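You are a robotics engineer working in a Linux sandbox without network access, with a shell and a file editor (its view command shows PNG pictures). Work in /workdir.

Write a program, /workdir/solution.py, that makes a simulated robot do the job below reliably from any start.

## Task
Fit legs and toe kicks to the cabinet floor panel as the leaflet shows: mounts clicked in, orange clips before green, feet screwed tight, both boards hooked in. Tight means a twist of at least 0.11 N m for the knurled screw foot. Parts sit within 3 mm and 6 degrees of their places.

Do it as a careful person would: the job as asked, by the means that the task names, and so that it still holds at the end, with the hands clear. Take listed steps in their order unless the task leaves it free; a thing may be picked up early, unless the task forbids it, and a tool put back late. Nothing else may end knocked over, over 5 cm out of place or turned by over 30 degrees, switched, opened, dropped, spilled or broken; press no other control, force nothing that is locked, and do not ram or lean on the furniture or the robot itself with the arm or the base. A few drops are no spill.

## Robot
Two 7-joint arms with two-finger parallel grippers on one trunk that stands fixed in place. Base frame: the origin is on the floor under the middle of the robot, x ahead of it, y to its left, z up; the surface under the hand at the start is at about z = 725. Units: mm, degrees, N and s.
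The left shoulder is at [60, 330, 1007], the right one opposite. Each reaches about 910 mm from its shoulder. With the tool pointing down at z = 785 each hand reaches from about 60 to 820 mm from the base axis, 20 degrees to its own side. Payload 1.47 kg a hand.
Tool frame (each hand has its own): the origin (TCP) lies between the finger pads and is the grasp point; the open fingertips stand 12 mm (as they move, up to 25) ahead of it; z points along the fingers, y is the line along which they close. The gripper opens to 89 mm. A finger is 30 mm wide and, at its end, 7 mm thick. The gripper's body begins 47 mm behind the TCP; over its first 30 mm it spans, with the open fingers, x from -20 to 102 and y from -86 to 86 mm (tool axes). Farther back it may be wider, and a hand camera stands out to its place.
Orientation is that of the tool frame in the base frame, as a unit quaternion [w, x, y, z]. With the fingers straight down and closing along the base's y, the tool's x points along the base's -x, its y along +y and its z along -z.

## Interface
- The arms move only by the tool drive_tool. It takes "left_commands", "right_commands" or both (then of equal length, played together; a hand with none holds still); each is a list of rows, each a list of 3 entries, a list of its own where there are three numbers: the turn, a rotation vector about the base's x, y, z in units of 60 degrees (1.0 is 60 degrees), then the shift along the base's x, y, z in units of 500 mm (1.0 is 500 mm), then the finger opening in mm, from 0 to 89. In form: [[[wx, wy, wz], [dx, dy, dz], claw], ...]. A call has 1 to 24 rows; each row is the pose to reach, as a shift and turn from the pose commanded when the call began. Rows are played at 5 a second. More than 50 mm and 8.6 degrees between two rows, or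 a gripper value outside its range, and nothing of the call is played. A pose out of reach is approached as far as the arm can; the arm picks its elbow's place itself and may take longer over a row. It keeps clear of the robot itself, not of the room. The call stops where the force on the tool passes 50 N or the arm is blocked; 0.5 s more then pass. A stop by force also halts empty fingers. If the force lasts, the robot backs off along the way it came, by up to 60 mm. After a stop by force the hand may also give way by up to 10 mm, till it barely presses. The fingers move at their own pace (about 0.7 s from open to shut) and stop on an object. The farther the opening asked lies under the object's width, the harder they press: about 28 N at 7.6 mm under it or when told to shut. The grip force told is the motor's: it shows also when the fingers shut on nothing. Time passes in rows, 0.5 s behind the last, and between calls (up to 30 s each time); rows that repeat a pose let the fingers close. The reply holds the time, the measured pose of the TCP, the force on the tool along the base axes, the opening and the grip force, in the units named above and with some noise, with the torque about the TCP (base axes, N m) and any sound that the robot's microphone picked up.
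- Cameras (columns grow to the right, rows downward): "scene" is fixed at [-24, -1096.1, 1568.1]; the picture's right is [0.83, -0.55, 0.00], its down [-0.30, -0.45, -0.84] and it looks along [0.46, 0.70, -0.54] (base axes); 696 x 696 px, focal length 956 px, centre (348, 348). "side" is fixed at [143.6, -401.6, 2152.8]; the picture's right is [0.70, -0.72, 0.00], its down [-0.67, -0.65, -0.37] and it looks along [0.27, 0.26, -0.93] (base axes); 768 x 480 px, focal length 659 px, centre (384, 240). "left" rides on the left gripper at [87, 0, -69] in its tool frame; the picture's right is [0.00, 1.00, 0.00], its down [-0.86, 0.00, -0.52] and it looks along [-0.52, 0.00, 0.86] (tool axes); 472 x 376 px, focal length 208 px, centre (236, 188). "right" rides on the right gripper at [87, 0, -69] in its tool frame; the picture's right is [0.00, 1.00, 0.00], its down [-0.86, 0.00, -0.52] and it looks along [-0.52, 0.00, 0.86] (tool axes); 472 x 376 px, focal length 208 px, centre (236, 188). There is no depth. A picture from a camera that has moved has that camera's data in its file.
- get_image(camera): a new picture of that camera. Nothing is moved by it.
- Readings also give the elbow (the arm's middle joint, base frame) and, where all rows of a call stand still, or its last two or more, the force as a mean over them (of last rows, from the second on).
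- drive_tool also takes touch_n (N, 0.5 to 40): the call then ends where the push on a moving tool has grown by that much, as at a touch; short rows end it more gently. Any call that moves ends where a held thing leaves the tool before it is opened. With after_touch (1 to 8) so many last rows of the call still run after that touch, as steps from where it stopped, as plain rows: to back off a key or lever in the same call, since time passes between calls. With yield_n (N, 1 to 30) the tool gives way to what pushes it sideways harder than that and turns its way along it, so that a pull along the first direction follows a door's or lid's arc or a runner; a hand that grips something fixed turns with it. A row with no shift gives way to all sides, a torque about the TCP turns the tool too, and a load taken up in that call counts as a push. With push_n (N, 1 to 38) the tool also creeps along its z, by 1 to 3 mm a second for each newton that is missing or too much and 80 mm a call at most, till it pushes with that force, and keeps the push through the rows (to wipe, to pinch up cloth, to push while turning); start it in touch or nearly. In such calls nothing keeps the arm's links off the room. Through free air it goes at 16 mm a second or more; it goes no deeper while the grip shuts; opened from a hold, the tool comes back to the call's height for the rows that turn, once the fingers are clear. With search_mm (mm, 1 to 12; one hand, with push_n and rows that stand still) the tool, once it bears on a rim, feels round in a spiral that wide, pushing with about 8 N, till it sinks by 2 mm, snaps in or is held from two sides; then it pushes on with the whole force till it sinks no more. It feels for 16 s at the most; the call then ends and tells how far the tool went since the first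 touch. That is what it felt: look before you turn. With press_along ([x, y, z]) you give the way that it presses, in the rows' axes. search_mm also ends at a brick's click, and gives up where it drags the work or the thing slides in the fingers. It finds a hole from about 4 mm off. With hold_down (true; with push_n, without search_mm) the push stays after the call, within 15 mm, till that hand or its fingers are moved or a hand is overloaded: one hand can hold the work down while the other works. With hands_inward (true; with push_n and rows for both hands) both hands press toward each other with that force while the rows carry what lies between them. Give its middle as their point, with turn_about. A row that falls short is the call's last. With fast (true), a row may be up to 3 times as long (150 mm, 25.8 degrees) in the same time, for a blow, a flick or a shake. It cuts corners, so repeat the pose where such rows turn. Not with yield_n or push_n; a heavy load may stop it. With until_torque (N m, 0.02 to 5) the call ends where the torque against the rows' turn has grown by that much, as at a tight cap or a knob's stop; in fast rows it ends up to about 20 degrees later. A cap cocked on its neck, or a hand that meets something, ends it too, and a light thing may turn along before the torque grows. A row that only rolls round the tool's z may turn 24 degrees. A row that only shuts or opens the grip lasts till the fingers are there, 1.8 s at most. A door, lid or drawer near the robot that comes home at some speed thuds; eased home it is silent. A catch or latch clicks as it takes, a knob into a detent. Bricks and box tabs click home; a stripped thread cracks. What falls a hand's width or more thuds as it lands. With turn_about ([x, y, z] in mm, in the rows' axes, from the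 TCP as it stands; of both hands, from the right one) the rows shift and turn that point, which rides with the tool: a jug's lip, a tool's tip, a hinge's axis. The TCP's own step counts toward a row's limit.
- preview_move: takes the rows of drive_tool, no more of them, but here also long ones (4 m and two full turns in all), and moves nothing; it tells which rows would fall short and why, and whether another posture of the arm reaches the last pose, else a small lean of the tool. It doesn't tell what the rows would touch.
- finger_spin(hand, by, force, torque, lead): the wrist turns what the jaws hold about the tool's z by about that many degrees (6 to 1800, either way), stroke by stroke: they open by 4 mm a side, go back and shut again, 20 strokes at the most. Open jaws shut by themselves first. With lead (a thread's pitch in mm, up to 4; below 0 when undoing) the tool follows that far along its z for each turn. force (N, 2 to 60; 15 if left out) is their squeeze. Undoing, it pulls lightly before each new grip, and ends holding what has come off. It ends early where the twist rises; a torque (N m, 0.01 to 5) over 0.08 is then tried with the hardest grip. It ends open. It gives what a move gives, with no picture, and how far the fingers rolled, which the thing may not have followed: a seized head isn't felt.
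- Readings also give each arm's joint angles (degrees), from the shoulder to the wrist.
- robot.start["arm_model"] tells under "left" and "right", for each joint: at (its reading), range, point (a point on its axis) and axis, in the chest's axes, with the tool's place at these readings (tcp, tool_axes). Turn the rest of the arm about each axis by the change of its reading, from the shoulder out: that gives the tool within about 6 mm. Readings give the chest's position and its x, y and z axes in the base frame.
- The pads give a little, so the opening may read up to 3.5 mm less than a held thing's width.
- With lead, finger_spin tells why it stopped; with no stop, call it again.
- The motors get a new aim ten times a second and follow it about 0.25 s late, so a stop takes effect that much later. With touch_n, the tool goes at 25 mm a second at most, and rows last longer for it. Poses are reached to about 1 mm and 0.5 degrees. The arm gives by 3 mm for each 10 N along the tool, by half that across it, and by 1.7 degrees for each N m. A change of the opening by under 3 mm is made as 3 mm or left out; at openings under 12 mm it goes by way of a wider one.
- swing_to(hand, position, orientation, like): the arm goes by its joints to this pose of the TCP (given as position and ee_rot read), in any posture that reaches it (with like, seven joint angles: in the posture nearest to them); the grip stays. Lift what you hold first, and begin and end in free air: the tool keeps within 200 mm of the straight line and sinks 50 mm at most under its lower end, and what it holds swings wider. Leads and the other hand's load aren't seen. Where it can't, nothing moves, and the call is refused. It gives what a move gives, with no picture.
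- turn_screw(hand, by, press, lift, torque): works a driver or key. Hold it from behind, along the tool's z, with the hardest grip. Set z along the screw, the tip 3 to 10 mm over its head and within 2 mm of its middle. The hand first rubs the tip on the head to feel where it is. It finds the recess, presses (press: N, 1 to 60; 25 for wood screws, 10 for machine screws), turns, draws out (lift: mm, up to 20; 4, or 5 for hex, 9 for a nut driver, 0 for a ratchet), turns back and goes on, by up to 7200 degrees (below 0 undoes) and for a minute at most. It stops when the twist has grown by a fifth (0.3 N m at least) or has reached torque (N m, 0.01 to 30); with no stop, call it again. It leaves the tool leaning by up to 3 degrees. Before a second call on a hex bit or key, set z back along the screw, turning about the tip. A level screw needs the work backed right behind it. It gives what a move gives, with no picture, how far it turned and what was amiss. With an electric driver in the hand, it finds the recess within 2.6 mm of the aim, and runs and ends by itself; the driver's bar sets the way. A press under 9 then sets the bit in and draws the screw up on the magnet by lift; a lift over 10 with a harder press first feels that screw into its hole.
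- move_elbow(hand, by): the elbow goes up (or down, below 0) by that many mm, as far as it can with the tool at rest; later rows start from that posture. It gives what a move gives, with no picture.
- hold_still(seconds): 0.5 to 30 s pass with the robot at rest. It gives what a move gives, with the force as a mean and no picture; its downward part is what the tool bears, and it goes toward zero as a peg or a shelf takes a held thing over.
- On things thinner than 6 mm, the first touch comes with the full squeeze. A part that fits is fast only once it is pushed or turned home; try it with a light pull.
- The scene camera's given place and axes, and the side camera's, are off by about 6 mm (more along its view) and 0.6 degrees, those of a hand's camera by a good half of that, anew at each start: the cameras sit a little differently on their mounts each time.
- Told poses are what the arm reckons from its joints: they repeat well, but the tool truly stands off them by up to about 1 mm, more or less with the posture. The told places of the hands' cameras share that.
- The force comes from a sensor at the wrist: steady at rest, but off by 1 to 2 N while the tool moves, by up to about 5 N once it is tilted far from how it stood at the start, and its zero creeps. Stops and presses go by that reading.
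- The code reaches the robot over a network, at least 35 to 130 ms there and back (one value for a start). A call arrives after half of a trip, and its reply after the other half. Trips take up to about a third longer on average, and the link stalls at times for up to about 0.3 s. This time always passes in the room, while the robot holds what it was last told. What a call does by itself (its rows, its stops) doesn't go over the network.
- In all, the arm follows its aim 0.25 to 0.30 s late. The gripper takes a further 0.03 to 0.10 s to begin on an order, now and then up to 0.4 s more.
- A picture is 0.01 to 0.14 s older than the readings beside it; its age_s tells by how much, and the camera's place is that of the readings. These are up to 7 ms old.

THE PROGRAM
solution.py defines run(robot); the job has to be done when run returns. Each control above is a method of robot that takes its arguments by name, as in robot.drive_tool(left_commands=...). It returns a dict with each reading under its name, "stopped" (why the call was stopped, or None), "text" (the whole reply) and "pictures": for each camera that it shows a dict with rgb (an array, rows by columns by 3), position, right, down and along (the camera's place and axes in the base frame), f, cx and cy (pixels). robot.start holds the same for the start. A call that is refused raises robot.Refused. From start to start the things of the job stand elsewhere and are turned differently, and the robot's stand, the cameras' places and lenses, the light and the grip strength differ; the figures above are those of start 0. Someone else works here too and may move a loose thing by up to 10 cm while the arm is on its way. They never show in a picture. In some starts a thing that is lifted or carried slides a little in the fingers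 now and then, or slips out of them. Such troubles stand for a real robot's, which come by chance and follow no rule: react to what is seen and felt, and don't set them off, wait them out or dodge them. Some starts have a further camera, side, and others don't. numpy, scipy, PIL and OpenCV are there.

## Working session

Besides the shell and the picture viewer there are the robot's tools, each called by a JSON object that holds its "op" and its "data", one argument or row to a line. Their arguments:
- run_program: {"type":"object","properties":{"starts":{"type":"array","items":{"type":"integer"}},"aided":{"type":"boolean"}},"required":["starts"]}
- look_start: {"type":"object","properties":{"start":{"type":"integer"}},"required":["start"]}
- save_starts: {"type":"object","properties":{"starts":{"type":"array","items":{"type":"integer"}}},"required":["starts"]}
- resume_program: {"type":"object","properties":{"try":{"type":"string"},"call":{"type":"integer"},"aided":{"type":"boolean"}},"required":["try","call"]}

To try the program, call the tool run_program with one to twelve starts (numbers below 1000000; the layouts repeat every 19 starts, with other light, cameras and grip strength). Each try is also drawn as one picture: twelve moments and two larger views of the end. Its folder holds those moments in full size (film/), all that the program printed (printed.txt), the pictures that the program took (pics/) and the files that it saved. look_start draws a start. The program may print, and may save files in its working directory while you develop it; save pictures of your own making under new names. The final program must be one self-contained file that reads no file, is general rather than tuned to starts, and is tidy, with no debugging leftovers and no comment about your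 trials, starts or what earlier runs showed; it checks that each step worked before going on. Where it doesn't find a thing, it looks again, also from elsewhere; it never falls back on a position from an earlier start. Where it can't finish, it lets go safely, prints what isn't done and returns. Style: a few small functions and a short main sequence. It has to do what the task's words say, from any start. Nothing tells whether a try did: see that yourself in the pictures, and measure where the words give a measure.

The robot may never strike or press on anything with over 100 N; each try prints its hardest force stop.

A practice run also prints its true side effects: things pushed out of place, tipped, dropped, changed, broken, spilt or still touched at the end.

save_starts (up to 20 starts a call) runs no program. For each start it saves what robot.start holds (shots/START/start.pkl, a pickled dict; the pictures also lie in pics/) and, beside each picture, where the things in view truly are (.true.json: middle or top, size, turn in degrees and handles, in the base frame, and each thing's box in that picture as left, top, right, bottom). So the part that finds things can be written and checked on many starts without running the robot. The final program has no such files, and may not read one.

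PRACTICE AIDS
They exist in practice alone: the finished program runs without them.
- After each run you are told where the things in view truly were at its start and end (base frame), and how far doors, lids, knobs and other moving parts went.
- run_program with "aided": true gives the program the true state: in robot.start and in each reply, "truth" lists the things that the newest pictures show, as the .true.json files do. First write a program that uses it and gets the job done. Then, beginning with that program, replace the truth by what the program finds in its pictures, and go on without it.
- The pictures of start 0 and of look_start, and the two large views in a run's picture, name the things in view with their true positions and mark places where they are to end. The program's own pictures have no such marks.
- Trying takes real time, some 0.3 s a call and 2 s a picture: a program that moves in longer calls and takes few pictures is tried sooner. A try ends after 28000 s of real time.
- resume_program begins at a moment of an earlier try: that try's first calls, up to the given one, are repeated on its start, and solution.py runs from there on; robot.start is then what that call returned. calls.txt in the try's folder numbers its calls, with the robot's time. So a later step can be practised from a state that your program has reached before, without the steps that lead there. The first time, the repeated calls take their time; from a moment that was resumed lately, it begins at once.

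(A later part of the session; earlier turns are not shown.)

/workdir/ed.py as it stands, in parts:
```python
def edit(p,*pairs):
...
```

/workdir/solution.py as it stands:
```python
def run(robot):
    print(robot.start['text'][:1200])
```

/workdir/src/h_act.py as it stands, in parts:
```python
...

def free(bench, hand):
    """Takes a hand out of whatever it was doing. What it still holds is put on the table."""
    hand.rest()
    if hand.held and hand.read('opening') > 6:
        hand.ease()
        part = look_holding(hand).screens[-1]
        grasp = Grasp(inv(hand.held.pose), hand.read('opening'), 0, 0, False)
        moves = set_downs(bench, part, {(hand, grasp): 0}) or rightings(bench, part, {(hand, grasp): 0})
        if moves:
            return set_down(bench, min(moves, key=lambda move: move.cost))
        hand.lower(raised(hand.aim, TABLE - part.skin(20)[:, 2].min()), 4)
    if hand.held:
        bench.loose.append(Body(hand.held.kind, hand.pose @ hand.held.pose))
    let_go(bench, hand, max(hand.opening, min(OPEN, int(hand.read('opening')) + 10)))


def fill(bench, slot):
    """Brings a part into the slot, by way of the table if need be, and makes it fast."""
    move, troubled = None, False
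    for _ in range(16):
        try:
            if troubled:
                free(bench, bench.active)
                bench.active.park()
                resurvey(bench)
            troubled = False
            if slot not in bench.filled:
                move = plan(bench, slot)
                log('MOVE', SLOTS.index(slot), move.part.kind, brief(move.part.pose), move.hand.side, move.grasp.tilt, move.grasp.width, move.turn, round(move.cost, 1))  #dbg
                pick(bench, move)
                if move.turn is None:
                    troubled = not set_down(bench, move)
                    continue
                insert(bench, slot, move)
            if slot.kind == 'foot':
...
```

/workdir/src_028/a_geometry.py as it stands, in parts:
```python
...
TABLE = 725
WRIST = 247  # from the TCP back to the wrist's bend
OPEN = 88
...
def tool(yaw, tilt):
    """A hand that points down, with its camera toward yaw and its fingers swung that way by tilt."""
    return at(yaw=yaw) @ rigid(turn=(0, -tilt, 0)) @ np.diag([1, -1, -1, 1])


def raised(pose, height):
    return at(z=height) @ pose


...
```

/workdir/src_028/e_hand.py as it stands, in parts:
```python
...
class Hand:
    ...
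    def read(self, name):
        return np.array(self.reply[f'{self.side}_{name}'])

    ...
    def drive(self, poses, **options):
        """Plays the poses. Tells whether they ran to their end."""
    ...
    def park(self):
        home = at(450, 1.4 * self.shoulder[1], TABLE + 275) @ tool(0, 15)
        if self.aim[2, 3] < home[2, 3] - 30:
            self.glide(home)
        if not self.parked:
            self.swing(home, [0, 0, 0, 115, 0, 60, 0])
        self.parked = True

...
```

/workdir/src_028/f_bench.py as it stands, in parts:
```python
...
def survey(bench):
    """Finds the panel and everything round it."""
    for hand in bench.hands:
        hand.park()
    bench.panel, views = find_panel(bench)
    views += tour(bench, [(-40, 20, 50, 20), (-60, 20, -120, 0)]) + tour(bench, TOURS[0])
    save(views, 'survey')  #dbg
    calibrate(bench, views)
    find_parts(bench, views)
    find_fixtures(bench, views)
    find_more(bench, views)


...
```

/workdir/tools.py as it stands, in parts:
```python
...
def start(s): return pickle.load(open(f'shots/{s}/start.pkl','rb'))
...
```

{"op": "resume_program", "data": {
  "try": "029_start138",
  "call": 1
}}

```text
start 138: the program ran to its end; ended at 2 s after 0 calls; force stops 0; side effects: none; picture: runs/031_start138/film.png
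truly, at the start (base frame, mm): square cabinet leg middle [789.0, 147.0, 772.0], turned 54.0 degrees; square cabinet leg middle [449.0, 410.0, 772.0], turned 127.0 degrees; square cabinet leg middle [609.0, 418.0, 772.0], turned 23.0 degrees; square cabinet leg middle [816.0, 223.0, 772.0], turned -34.0 degrees; orange kick clip middle [649.0, -258.0, 732.0], turned 158.0 degrees; orange kick clip middle [550.0, -341.0, 732.0], turned 85.0 degrees; green kick clip middle [742.0, -249.0, 732.0], turned -98.0 degrees; green kick clip middle [690.0, -383.0, 732.0], turned -84.0 degrees; long toe kick middle [590.0, 327.0, 779.0], turned -180.0 degrees; short toe kick middle [594.0, -489.0, 775.0], turned -2.0 degrees; black leg mount middle [440.0, 152.0, 740.0], turned -111.0 degrees; knurled screw foot middle [410.0, -221.0, 743.0], turned -98.0 degrees; black leg mount middle [435.0, 241.0, 740.0], turned -164.0 degrees; knurled screw foot middle [497.0, -412.0, 743.0], turned 83.0 degrees; black leg mount middle [554.0, 213.0, 740.0], turned 80.0 degrees; knurled screw foot middle [541.0, -255.0, 743.0], turned -4.0 degrees
truly, at the end (base frame, mm): square cabinet leg middle [789.0, 147.0, 772.0], turned 54.0 degrees; square cabinet leg middle [449.0, 410.0, 772.0], turned 127.0 degrees; square cabinet leg middle [609.0, 418.0, 772.0], turned 23.0 degrees; square cabinet leg middle [816.0, 223.0, 772.0], turned -34.0 degrees; orange kick clip middle [649.0, -258.0, 732.0], turned 158.0 degrees; orange kick clip middle [550.0, -341.0, 732.0], turned 85.0 degrees; green kick clip middle [742.0, -249.0, 732.0], turned -98.0 degrees; green kick clip middle [690.0, -383.0, 732.0], turned -84.0 degrees; long toe kick middle [590.0, 327.0, 779.0], turned -180.0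 degrees; short toe kick middle [594.0, -489.0, 775.0], turned -2.0 degrees; black leg mount middle [440.0, 152.0, 740.0], turned -111.0 degrees; knurled screw foot middle [410.0, -221.0, 743.0], turned -98.0 degrees; black leg mount middle [435.0, 241.0, 740.0], turned -164.0 degrees; knurled screw foot middle [497.0, -412.0, 743.0], turned 83.0 degrees; black leg mount middle [554.0, 213.0, 740.0], turned 80.0 degrees; knurled screw foot middle [541.0, -255.0, 743.0], turned -4.0 degrees
time_s: 2.2
left_position: [489.6, 382.6, 974.4]
left_ee_rot: [-0.03, 0.395, 0.918, 0.01]
left_wrist_force: [0.0, 0.4, 0.2]
left_wrist_torque: [-0.04, 0.0, 0.01]
left_opening: 88.8
left_grip_force: 0.0
left_joint angles: [125.5, -107.1, -41.1, 112.6, -88.6, 144.7, -175.4]
left_elbow: [257.1, 547.9, 958.8]
left hand out of reach, approached as far as the arm can: row 7 (row 7: joint 7 at its end (1 is at the shoulder); short by 5.0 mm and 4.0 degrees)
right_position: [446.2, -123.6, 999.8]
right_ee_rot: [0.0, 0.0, 1.0, 0.0]
right_wrist_force: [0.1, 0.2, 0.2]
right_wrist_torque: [-0.02, 0.01, -0.01]
right_opening: 88.8
right_grip_force: 0.1
right_joint angles: [41.9, -7.4, -13.1, 119.4, -1.8, 67.8, -150.4]
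right_elbow: [77.9, -330.0, 1304.0]
left joints allow a turn about the tool's z of: [0.0, -350.0]
chest position: [-0.0, 0.1, 1007.0]
chest axes: [[1.0, 0.0, 0.0], [0.0, 1.0, -0.0001], [0.0, 0.0001, 1.0]]
```

```bash
cd /workdir && cp final_028.py solution.py && python3 - <<'EOF'
import glob,cv2,numpy as np,re
P=sorted(glob.glob('runs/029_start137/pics/*.png'),key=lambda f:int(re.findall(r'/(\d+)_',f)[-1]))
print(len(P),[f.split('/')[-1][:-4] for f in P])
EOF
awk '{print $1,$2,$4}' runs/029_start137/calls.txt | sed -n '330,520p' | awk '{printf "%s:%s:%s ",$1,int($2),substr($3,1,2)}'; ls runs/029_start137/film
```

```text
217 ['000_scene', '000_left', '000_right', '000_side', '007_left', '013_right', '020_left', '025_left', '031_right', '036_right', '042_left', '046_left', '051_left', '055_left', '060_left', '065_left', '070_right', '075_right', '079_right', '084_right', '088_right', '093_right', '098_right', '103_right', '109_right', '114_right', '123_right', '128_right', '132_right', '138_right', '142_right', '146_right', '155_right', '162_left', '166_left', '172_left', '185_left', '189_left', '193_left', '198_left', '202_left', '206_left', '212_right', '216_right', '220_right', '224_right', '228_right', '233_right', '239_left', '243_left', '249_left', '253_left', '256_left', '265_left', '269_left', '274_left', '279_left', '283_left', '286_left', '295_left', '302_right', '306_right', '311_right', '315_right', '319_right', '324_right', '331_right', '338_left', '342_left', '347_left', '351_left', '355_left', '358_left', '363_left', '368_left', '373_left', '379_left', '384_left', '389_left', '396_left', '401_left', '405_left', '410_left', '414_left', '417_left', '425_left', '431_right', '435_right', '440_right', '453_left', '457_left', '461_left', '465_left', '469_left',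 '473_left', '479_right', '483_right', '487_right', '491_right', '495_right', '499_right', '504_right', '508_right', '512_right', '516_right', '520_right', '525_right', '529_right', '534_right', '538_right', '542_right', '546_right', '549_right', '560_left', '564_left', '568_left', '572_left', '576_left', '580_left', '585_right', '589_right', '593_right', '598_right', '602_right', '606_right', '612_left', '616_left', '621_left', '625_left', '628_left', '633_left', '638_left', '645_left', '652_right', '656_right', '661_right', '665_right', '668_right', '671_right', '680_right', '684_right', '688_right', '693_right', '697_right', '700_right', '703_right', '711_right', '717_right', '721_right', '726_right', '730_right', '733_right', '736_right', '744_right', '749_right', '753_right', '758_right', '762_right', '765_right', '768_right', '775_right', '780_right', '785_right', '790_right', '794_right', '797_right', '800_right', '807_right', '813_left', '881_right', '885_right', '890_right', '894_right', '897_right', '900_right', '907_right', '913_left', '981_right', '985_right', '990_right', '994_right', '997_right', '1000_right', '1007_right', '1011_right', '1076_right', '1080_right', '1085_right', '1089_right', '1092_right', '1095_right', '1102_right', '1109_left', '1174_left', '1178_left', '1183_left', '1187_left', '1198_right', '1202_right', '1207_right', '1211_right', '1214_right', '1217_right', '1220_right', '1224_right', '1230_right', '1234_right', '1238_right', '1243_right', '1247_right', '1255_right', '1259_right', '1264_right', '1269_right', '1272_right', '1276_right', '1282_right']
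330:480:ge 331:482:dr 332:484:dr 333:485:dr 334:486:ho 335:486:ge 336:487:dr 337:489:dr 338:490:dr 339:491:ho 340:491:ge 341:492:dr 342:494:dr 343:495:dr 344:497:ho 345:497:ge 346:498:dr 347:500:dr 348:501:dr 349:502:ho 350:502:ge 351:503:dr 352:507:dr 353:508:dr 354:509:sw 355:510:dr 356:511:ho 357:512:ge 358:512:pr 359:517:dr 360:518:ho 361:518:ge 362:519:dr 363:520:dr 364:521:ho 365:521:ge 366:522:dr 367:527:dr 368:528:dr 369:529:ho 370:529:ge 371:532:dr 372:534:dr 373:535:ho 374:535:ge 375:537:dr 376:538:ho 377:538:ge 378:539:dr 379:544:dr 380:545:dr 381:545:sw 382:547:dr 383:548:ho 384:548:ge 385:552:dr 386:553:sw 387:553:pr 388:558:dr 389:559:ho 390:559:ge 391:560:dr 392:561:dr 393:562:ho 394:562:ge 395:563:dr 396:568:dr 397:569:dr 398:570:ho 399:570:ge 400:572:dr 401:575:dr 402:576:ho 403:577:dr 404:578:sw 405:580:dr 406:582:dr 407:584:sw 408:584:pr 409:585:dr 410:586:ho 411:587:ge 412:587:pr 413:588:dr 414:589:ho 415:589:ge 416:589:pr 417:591:dr 418:592:ho 419:592:ge 420:592:pr 421:594:dr 422:595:ho 423:595:ge 424:595:pr 425:597:dr 426:598:ho 427:598:ge 428:598:pr 429:599:dr 430:600:ho 431:601:ge 432:603:sw 433:604:pr 434:605:dr 435:606:ho 436:606:ge 437:606:pr 438:607:dr 439:608:ho 440:608:ge 441:609:pr 442:610:dr 443:611:ho 444:611:ge 445:611:pr 446:613:dr 447:614:ho 448:614:ge 449:614:pr 450:616:dr 451:617:ho 452:617:ge 453:617:pr 454:618:dr 455:620:ho 456:620:ge 457:650:pr 458:651:dr 459:652:ho 460:652:ge 461:652:pr 462:654:dr 463:655:ho 464:655:ge 465:655:pr 466:656:dr 467:657:ho 468:657:ge 469:657:pr 470:659:dr 471:660:ho 472:660:ge 473:660:pr 474:661:dr 475:663:ho 476:663:ge 477:693:pr 478:696:dr 479:697:ho 480:697:ge 481:698:dr 482:699:dr 483:700:ho 484:700:ge 485:701:dr 486:705:dr 487:706:dr 488:707:ho 489:707:ge 490:710:dr 491:712:dr 492:713:ho 493:713:ge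 494:717:dr 495:718:dr 496:719:ho 497:719:ge 498:720:ho 499:722:sw 500:723:ho 501:723:ge 502:727:dr 503:729:ho 504:729:ge 505:730:dr 506:731:dr 507:732:sw 508:733:dr 509:738:dr 510:740:sw 511:740:pr 512:742:dr 513:743:ho 514:743:ge 515:743:pr 516:745:dr 517:746:ho 518:746:ge 519:746:pr 520:748:dr 00_0s.png
01_49s.png
02_123s.png
03_182s.png
04_301s.png
05_467s.png
06_731s.png
07_954s.png
08_1180s.png
09_1381s.png
10_1707s.png
11_2017s.png
```

View /workdir/runs/029_start137/film.png

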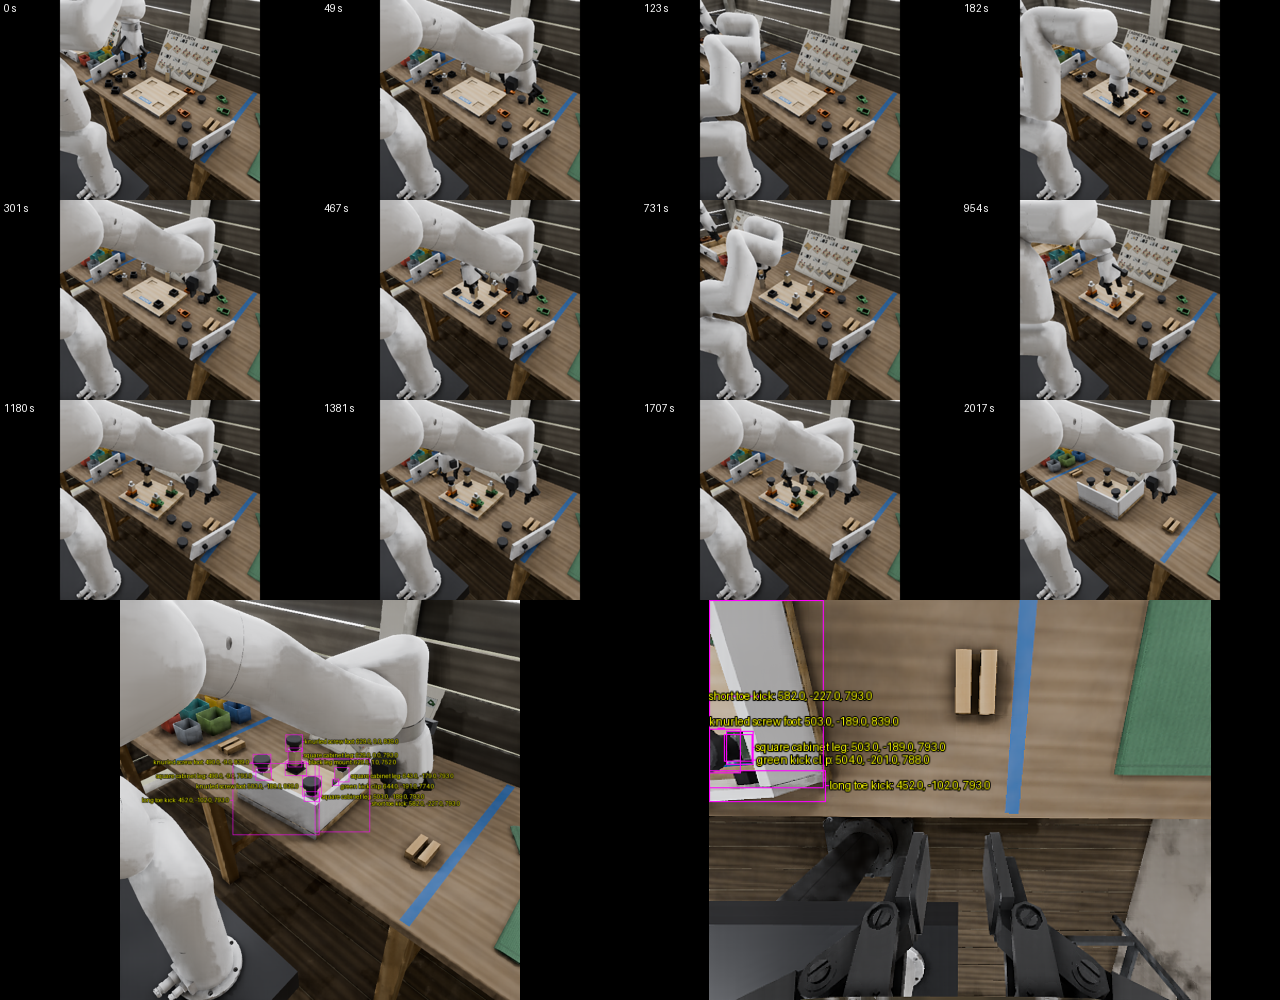

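```bash
cd /workdir && python3 - <<'EOF'
import glob,cv2,numpy as np,re
P=sorted(glob.glob('runs/029_start137/pics/*.png'),key=lambda f:int(re.findall(r'/(\d+)_',f)[-1]))[4:]
C=[l.split() for l in open('runs/029_start137/calls.txt') if 'get_image' in l]
print(len(P),len(C))
ims=[]
for f,c in zip(P,C):
    if 475<int(c[0])<=505 or 385<int(c[0])<400:
        im=cv2.imread(f);cv2.putText(im,f'{c[0]} {c[1]}s {f.split("/")[-1]}',(5,25),0,.7,(0,255,255),2);ims.append(cv2.resize(im,(400,319)))
while len(ims)%4: ims.append(ims[0]*0)
cv2.imwrite('/tmp/a.jpg',np.vstack([np.hstack(ims[i:i+4]) for i in range(0,len(ims),4)]))
EOF
```

```text
213 213
```

View /tmp/a.jpg

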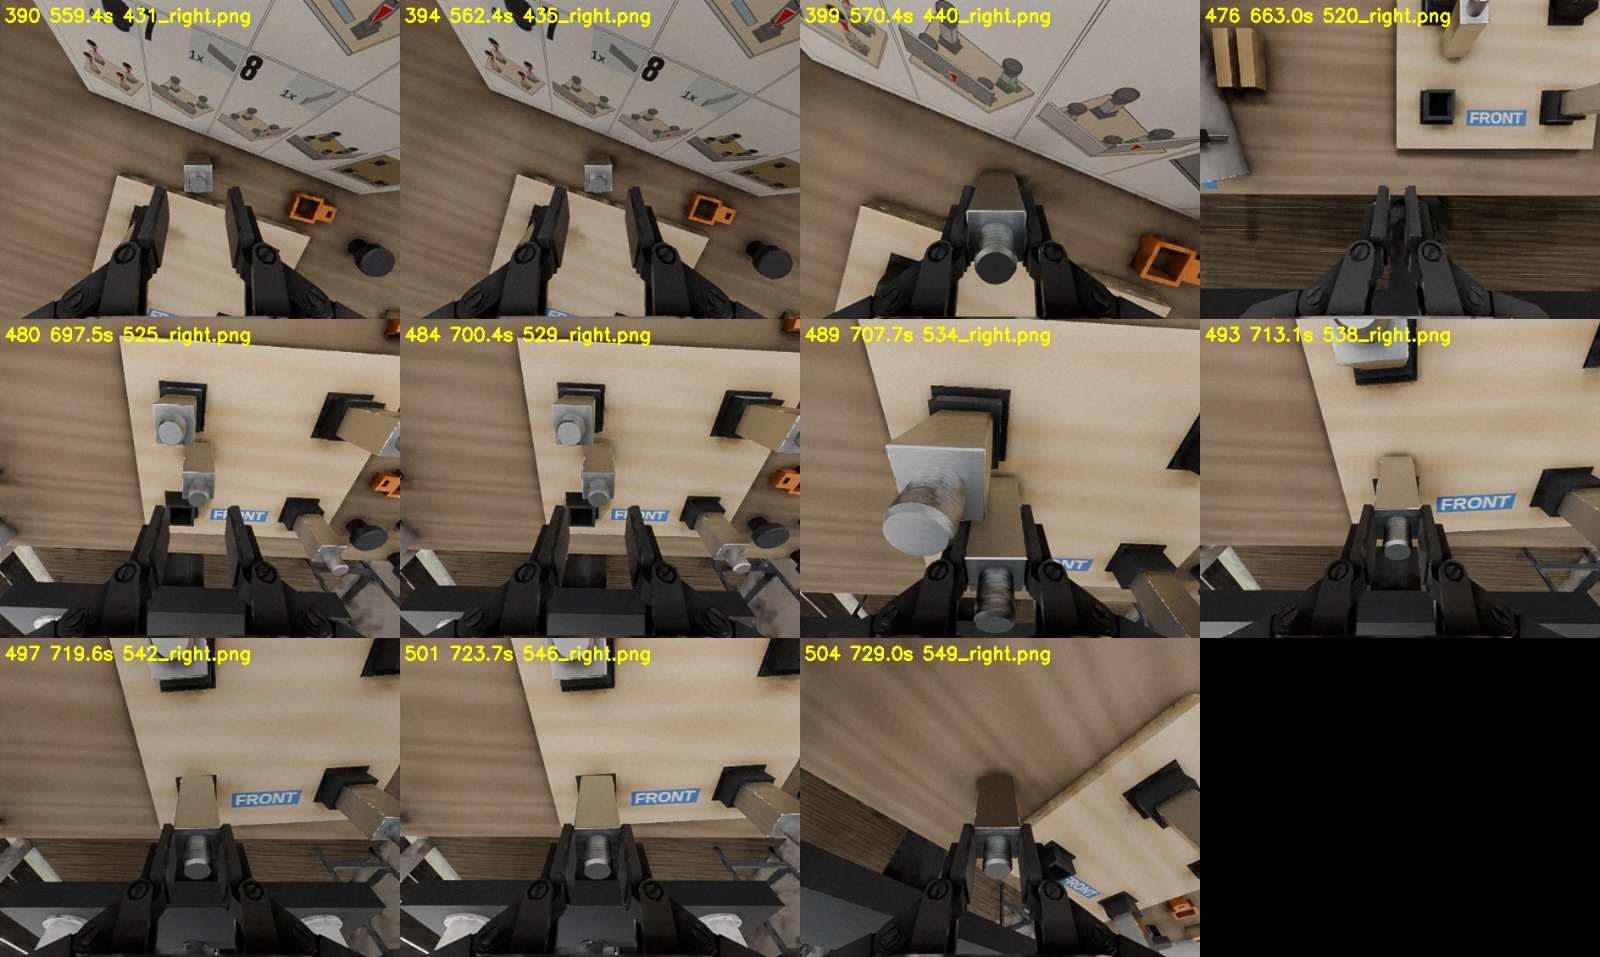

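```bash
cd /workdir && python3 - <<'EOF'
C=[l.split() for l in open('runs/028_start116/calls.txt')]
s=''.join(c[3][0] for c in C)
import re
for m in re.finditer('(pdhg){5,}',s): print(m.start()+1,C[m.start()][1],len(m.group())//4)
i=[m.start() for m in re.finditer('(pdhg){5,}',s)][2]
print(' '.join(f'{c[0]}:{c[1]}:{c[3][:2]}' for c in C[i-45:i+3]))
EOF
```

```text
31 50.3 6
56 71.8 7
131 203.1 6
156 222.9 7
86:132.7:ho 87:132.7:ge 88:133.7:dr 89:135.9:dr 90:137.5:dr 91:138.5:ho 92:138.6:ge 93:141.0:dr 94:142.3:dr 95:143.4:ho 96:143.4:ge 97:149.0:dr 98:150.1:ho 99:150.2:ge 100:154.4:dr 101:155.2:dr 102:156.2:ho 103:156.3:ge 104:160.2:dr 105:161.0:dr 106:162.1:ho 107:162.1:ge 108:166.0:dr 109:167.0:dr 110:168.1:ho 111:168.1:ge 112:171.8:dr 113:172.9:ho 114:173.7:sw 115:174.8:ho 116:174.8:ge 117:178.5:dr 118:183.9:dr 119:185.0:ho 120:185.0:ge 121:189.2:dr 122:190.2:dr 123:191.2:ho 124:191.3:ge 125:193.1:dr 126:194.1:dr 127:194.9:sw 128:196.7:dr 129:200.7:dr 130:202.9:sw 131:203.1:pr 132:205.1:dr 133:206.1:ho
```

```bash
cd /workdir && cat > solution.py <<'EOF'
def run(robot):
    print(robot.start['text'][-900:])
EOF
python3 - <<'EOF'
import glob,cv2,numpy as np,re
P=sorted(glob.glob('runs/028_start116/pics/*.png'),key=lambda f:int(re.findall(r'/(\d+)_',f)[-1]))[4:]
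C=[l.split() for l in open('runs/028_start116/calls.txt') if 'get_image' in l]
ims=[]
for f,c in zip(P,C):
    if 80<int(c[0])<=125:
        im=cv2.imread(f);cv2.putText(im,f'{c[0]} {c[1]}s {f.split("/")[-1]}',(5,25),0,.7,(0,255,255),2);ims.append(cv2.resize(im,(400,319)))
while len(ims)%4: ims.append(ims[0]*0)
cv2.imwrite('/tmp/a.jpg',np.vstack([np.hstack(ims[i:i+4]) for i in range(0,len(ims),4)]))
EOF
```

```text
(no output)
```

{"op": "resume_program", "data": {
  "try": "028_start116",
  "call": 112
}}

```text
start 116: the program ran to its end; ended at 172 s after 0 calls; force stops 0; side effects: plinth mount1 is still touched; picture: runs/032_start116/film.png
truly, at the start (base frame, mm): square cabinet leg middle [599.0, 144.0, 772.0], turned 141.0 degrees; square cabinet leg middle [906.0, 211.0, 772.0], turned 147.0 degrees; square cabinet leg middle [853.0, 243.0, 772.0], turned 4.0 degrees; square cabinet leg middle [899.0, 360.0, 772.0], turned 74.0 degrees; orange kick clip middle [778.0, -345.0, 732.0], turned -126.0 degrees; orange kick clip middle [536.0, -338.0, 732.0], turned -84.0 degrees; green kick clip middle [613.0, -256.0, 732.0], turned -16.0 degrees; green kick clip middle [893.0, -341.0, 732.0], turned 78.0 degrees; long toe kick middle [692.0, 327.0, 779.0], turned 177.0 degrees; short toe kick middle [705.0, -421.0, 779.0], turned 0.0 degrees; black leg mount middle [757.0, 208.0, 740.0], turned 171.0 degrees; knurled screw foot middle [499.0, -213.0, 743.0], turned 124.0 degrees; black leg mount middle [521.0, 204.0, 740.0], turned -48.0 degrees; knurled screw foot middle [601.0, -530.0, 743.0], turned -97.0 degrees; black leg mount middle [512.0, 1.0, 740.0], turned -12.0 degrees; knurled screw foot middle [655.0, -344.0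, 743.0], turned -22.0 degrees
truly, at the end (base frame, mm): square cabinet leg middle [599.0, 144.0, 772.0], turned 141.0 degrees; square cabinet leg middle [906.0, 211.0, 772.0], turned 147.0 degrees; square cabinet leg middle [853.0, 243.0, 772.0], turned 4.0 degrees; square cabinet leg middle [899.0, 360.0, 772.0], turned 74.0 degrees; orange kick clip middle [778.0, -345.0, 732.0], turned -126.0 degrees; orange kick clip middle [536.0, -338.0, 732.0], turned -84.0 degrees; green kick clip middle [613.0, -256.0, 732.0], turned -16.0 degrees; green kick clip middle [893.0, -341.0, 732.0], turned 78.0 degrees; long toe kick middle [692.0, 327.0, 779.0], turned 177.0 degrees; short toe kick middle [705.0, -421.0, 779.0], turned 0.0 degrees; black leg mount middle [757.0, 208.0, 740.0], turned 171.0 degrees; knurled screw foot middle [499.0, -213.0, 743.0], turned 124.0 degrees; black leg mount middle [732.0, -141.0, 784.0], turned -90.0 degrees; knurled screw foot middle [601.0, -530.0, 743.0], turned -97.0 degrees; black leg mount middle [512.0, 1.0, 740.0], turned -12.0 degrees; knurled screw foot middle [655.0, -344.0, 743.0], turned -22.0 degrees
time_s: 171.8
left_position: [450.2, 461.4, 999.8]
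left_ee_rot: [-0.001, 0.992, 0.001, 0.13]
left_wrist_force: [-0.1, 0.1, -0.3]
left_wrist_torque: [0.0, -0.02, 0.01]
left_opening: 88.8
left_grip_force: 0.0
left_joint angles: [-9.3, -23.1, -10.5, 138.1, 0.9, 50.5, -19.9]
left_elbow: [-8.1, 329.2, 1297.1]
right_position: [758.0, -140.9, 811.8]
right_ee_rot: [0.002, 1.0, -0.001, 0.001]
right_wrist_force: [0.2, 0.1, -0.1]
right_wrist_torque: [-0.02, 0.02, -0.01]
right_opening: 40.1
right_grip_force: 26.2
right_joint angles: [15.7, 74.0, -1.9, 25.3, 1.6, 80.6, 15.0]
right_elbow: [346.2, -252.0, 1037.0]
right hand out of reach, approached as far as the arm can: row 1 (row 1: the arm is stretched; short by 2.0 mm and 5.0 degrees)
right joints allow a turn about the tool's z of: [160.0, -190.0]
chest position: [-0.1, -0.1, 1007.1]
chest axes: [[1.0, 0.0, 0.0], [0.0, 1.0, 0.0], [0.0, 0.0, 1.0]]
```

View /tmp/a.jpg

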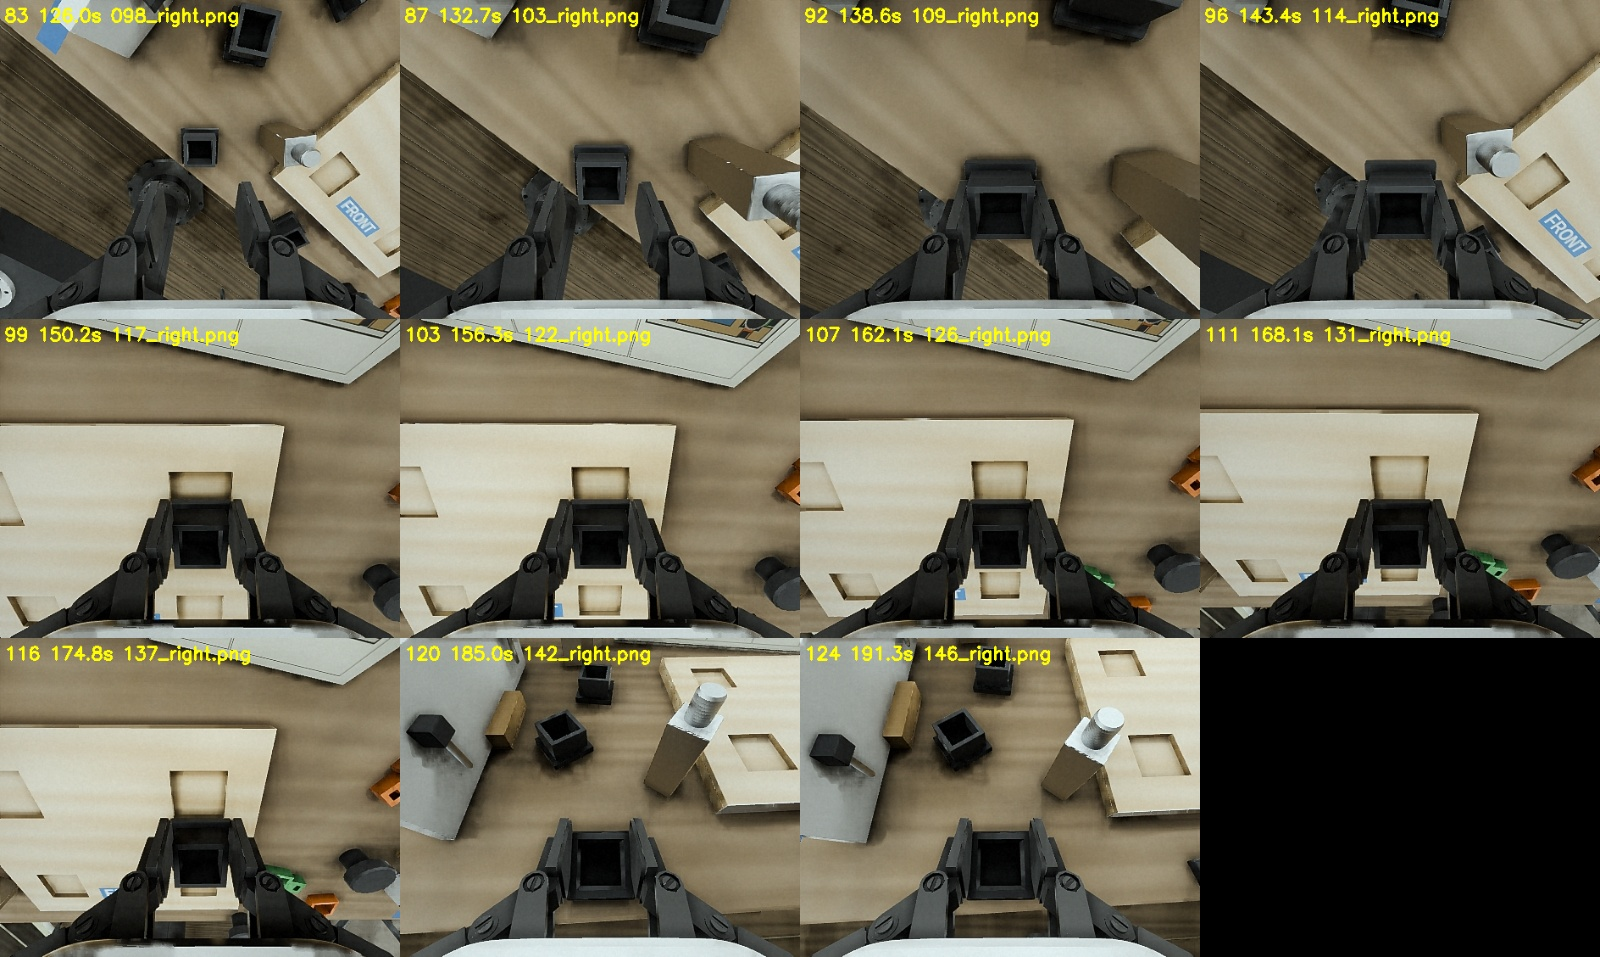

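```bash
cd /workdir && cat > /tmp/e.py <<'EOF'
from ed import edit
edit('src/a_geometry.py',
('''WRIST = 247''','''WAITING = TABLE + 275  # the height at which a hand waits
WRIST = 247'''))
edit('src/e_hand.py',
('''self.shoulder[1], TABLE + 275) @ tool(0, 15)
        if self.aim[2, 3] < home[2, 3] - 30:''','''self.shoulder[1], WAITING) @ tool(0, 15)
        if self.aim[2, 3] < WAITING - 30:'''))
edit('src/f_bench.py',
('''    """Finds the panel and everything round it."""
''','''    """Finds the panel and everything round it."""
    bench.loose, bench.fixtures = [], []
'''))
edit('src/h_act.py',
('''def free(bench, hand):''','''def begin(bench):
    """Lifts the hands straight up, whatever their posture, and surveys the bench, anew if that goes wrong."""
    for hand in bench.hands:
        if hand.aim[2, 3] < WAITING:
            hand.drive([raised(hand.aim, WAITING - hand.aim[2, 3])])
    for _ in range(2):
        with contextlib.suppress(Mishap, bench.robot.Refused):
            return survey(bench)
    survey(bench)


def free(bench, hand):'''),
('''    try:
        survey(bench)
        for slot''','''    try:
        begin(bench)
        for slot'''))
EOF
PYTHONPATH=. python3 /tmp/e.py && python3 build.py && timeout 400 python3 mock.py runs/020_start87 | tail -3; python3 build.py final && diff final_028.py solution.py; awk 'length>120{print FILENAME": "FNR}' solution.py; rm -rf src_033; cp -r src src_033; cp solution.py final_033.py
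```

```text
1729 lines
Looking again, as nothing bears the long board.
87 L11  R0 L0 L0 L0 L20 L20 L30 L30(7) R20 R10> R50>(16) R0 R0 R20 R10 [l0:240] R0 [l0:240] R0 [r0:240] R0 [l0:240] L0 !nothing bears the long board L0 R10 912 1399 cpu 139
1610 lines
13a14
> WAITING = TABLE + 275  # the height at which a hand waits
751,752c752,753
<         home = at(450, 1.4 * self.shoulder[1], TABLE + 275) @ tool(0, 15)
<         if self.aim[2, 3] < home[2, 3] - 30:
---
>         home = at(450, 1.4 * self.shoulder[1], WAITING) @ tool(0, 15)
>         if self.aim[2, 3] < WAITING - 30:
900a902
>     bench.loose, bench.fixtures = [], []
1534a1537,1547
> def begin(bench):
>     """Lifts the hands straight up, whatever their posture, and surveys the bench, anew if that goes wrong."""
>     for hand in bench.hands:
>         if hand.aim[2, 3] < WAITING:
>             hand.drive([raised(hand.aim, WAITING - hand.aim[2, 3])])
>     for _ in range(2):
>         with contextlib.suppress(Mishap, bench.robot.Refused):
>             return survey(bench)
>     survey(bench)
> 
> 
1591c1604
<         survey(bench)
---
>         begin(bench)
```

```bash
cd /workdir && cmp solution.py final_033.py && wc -l solution.py && python3 -c "import ast;ast.parse(open('solution.py').read())" && ls runs | tail -5
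```

```text
1610 solution.py
029_start137
029_start138
029_start139
031_start138
032_start116
```

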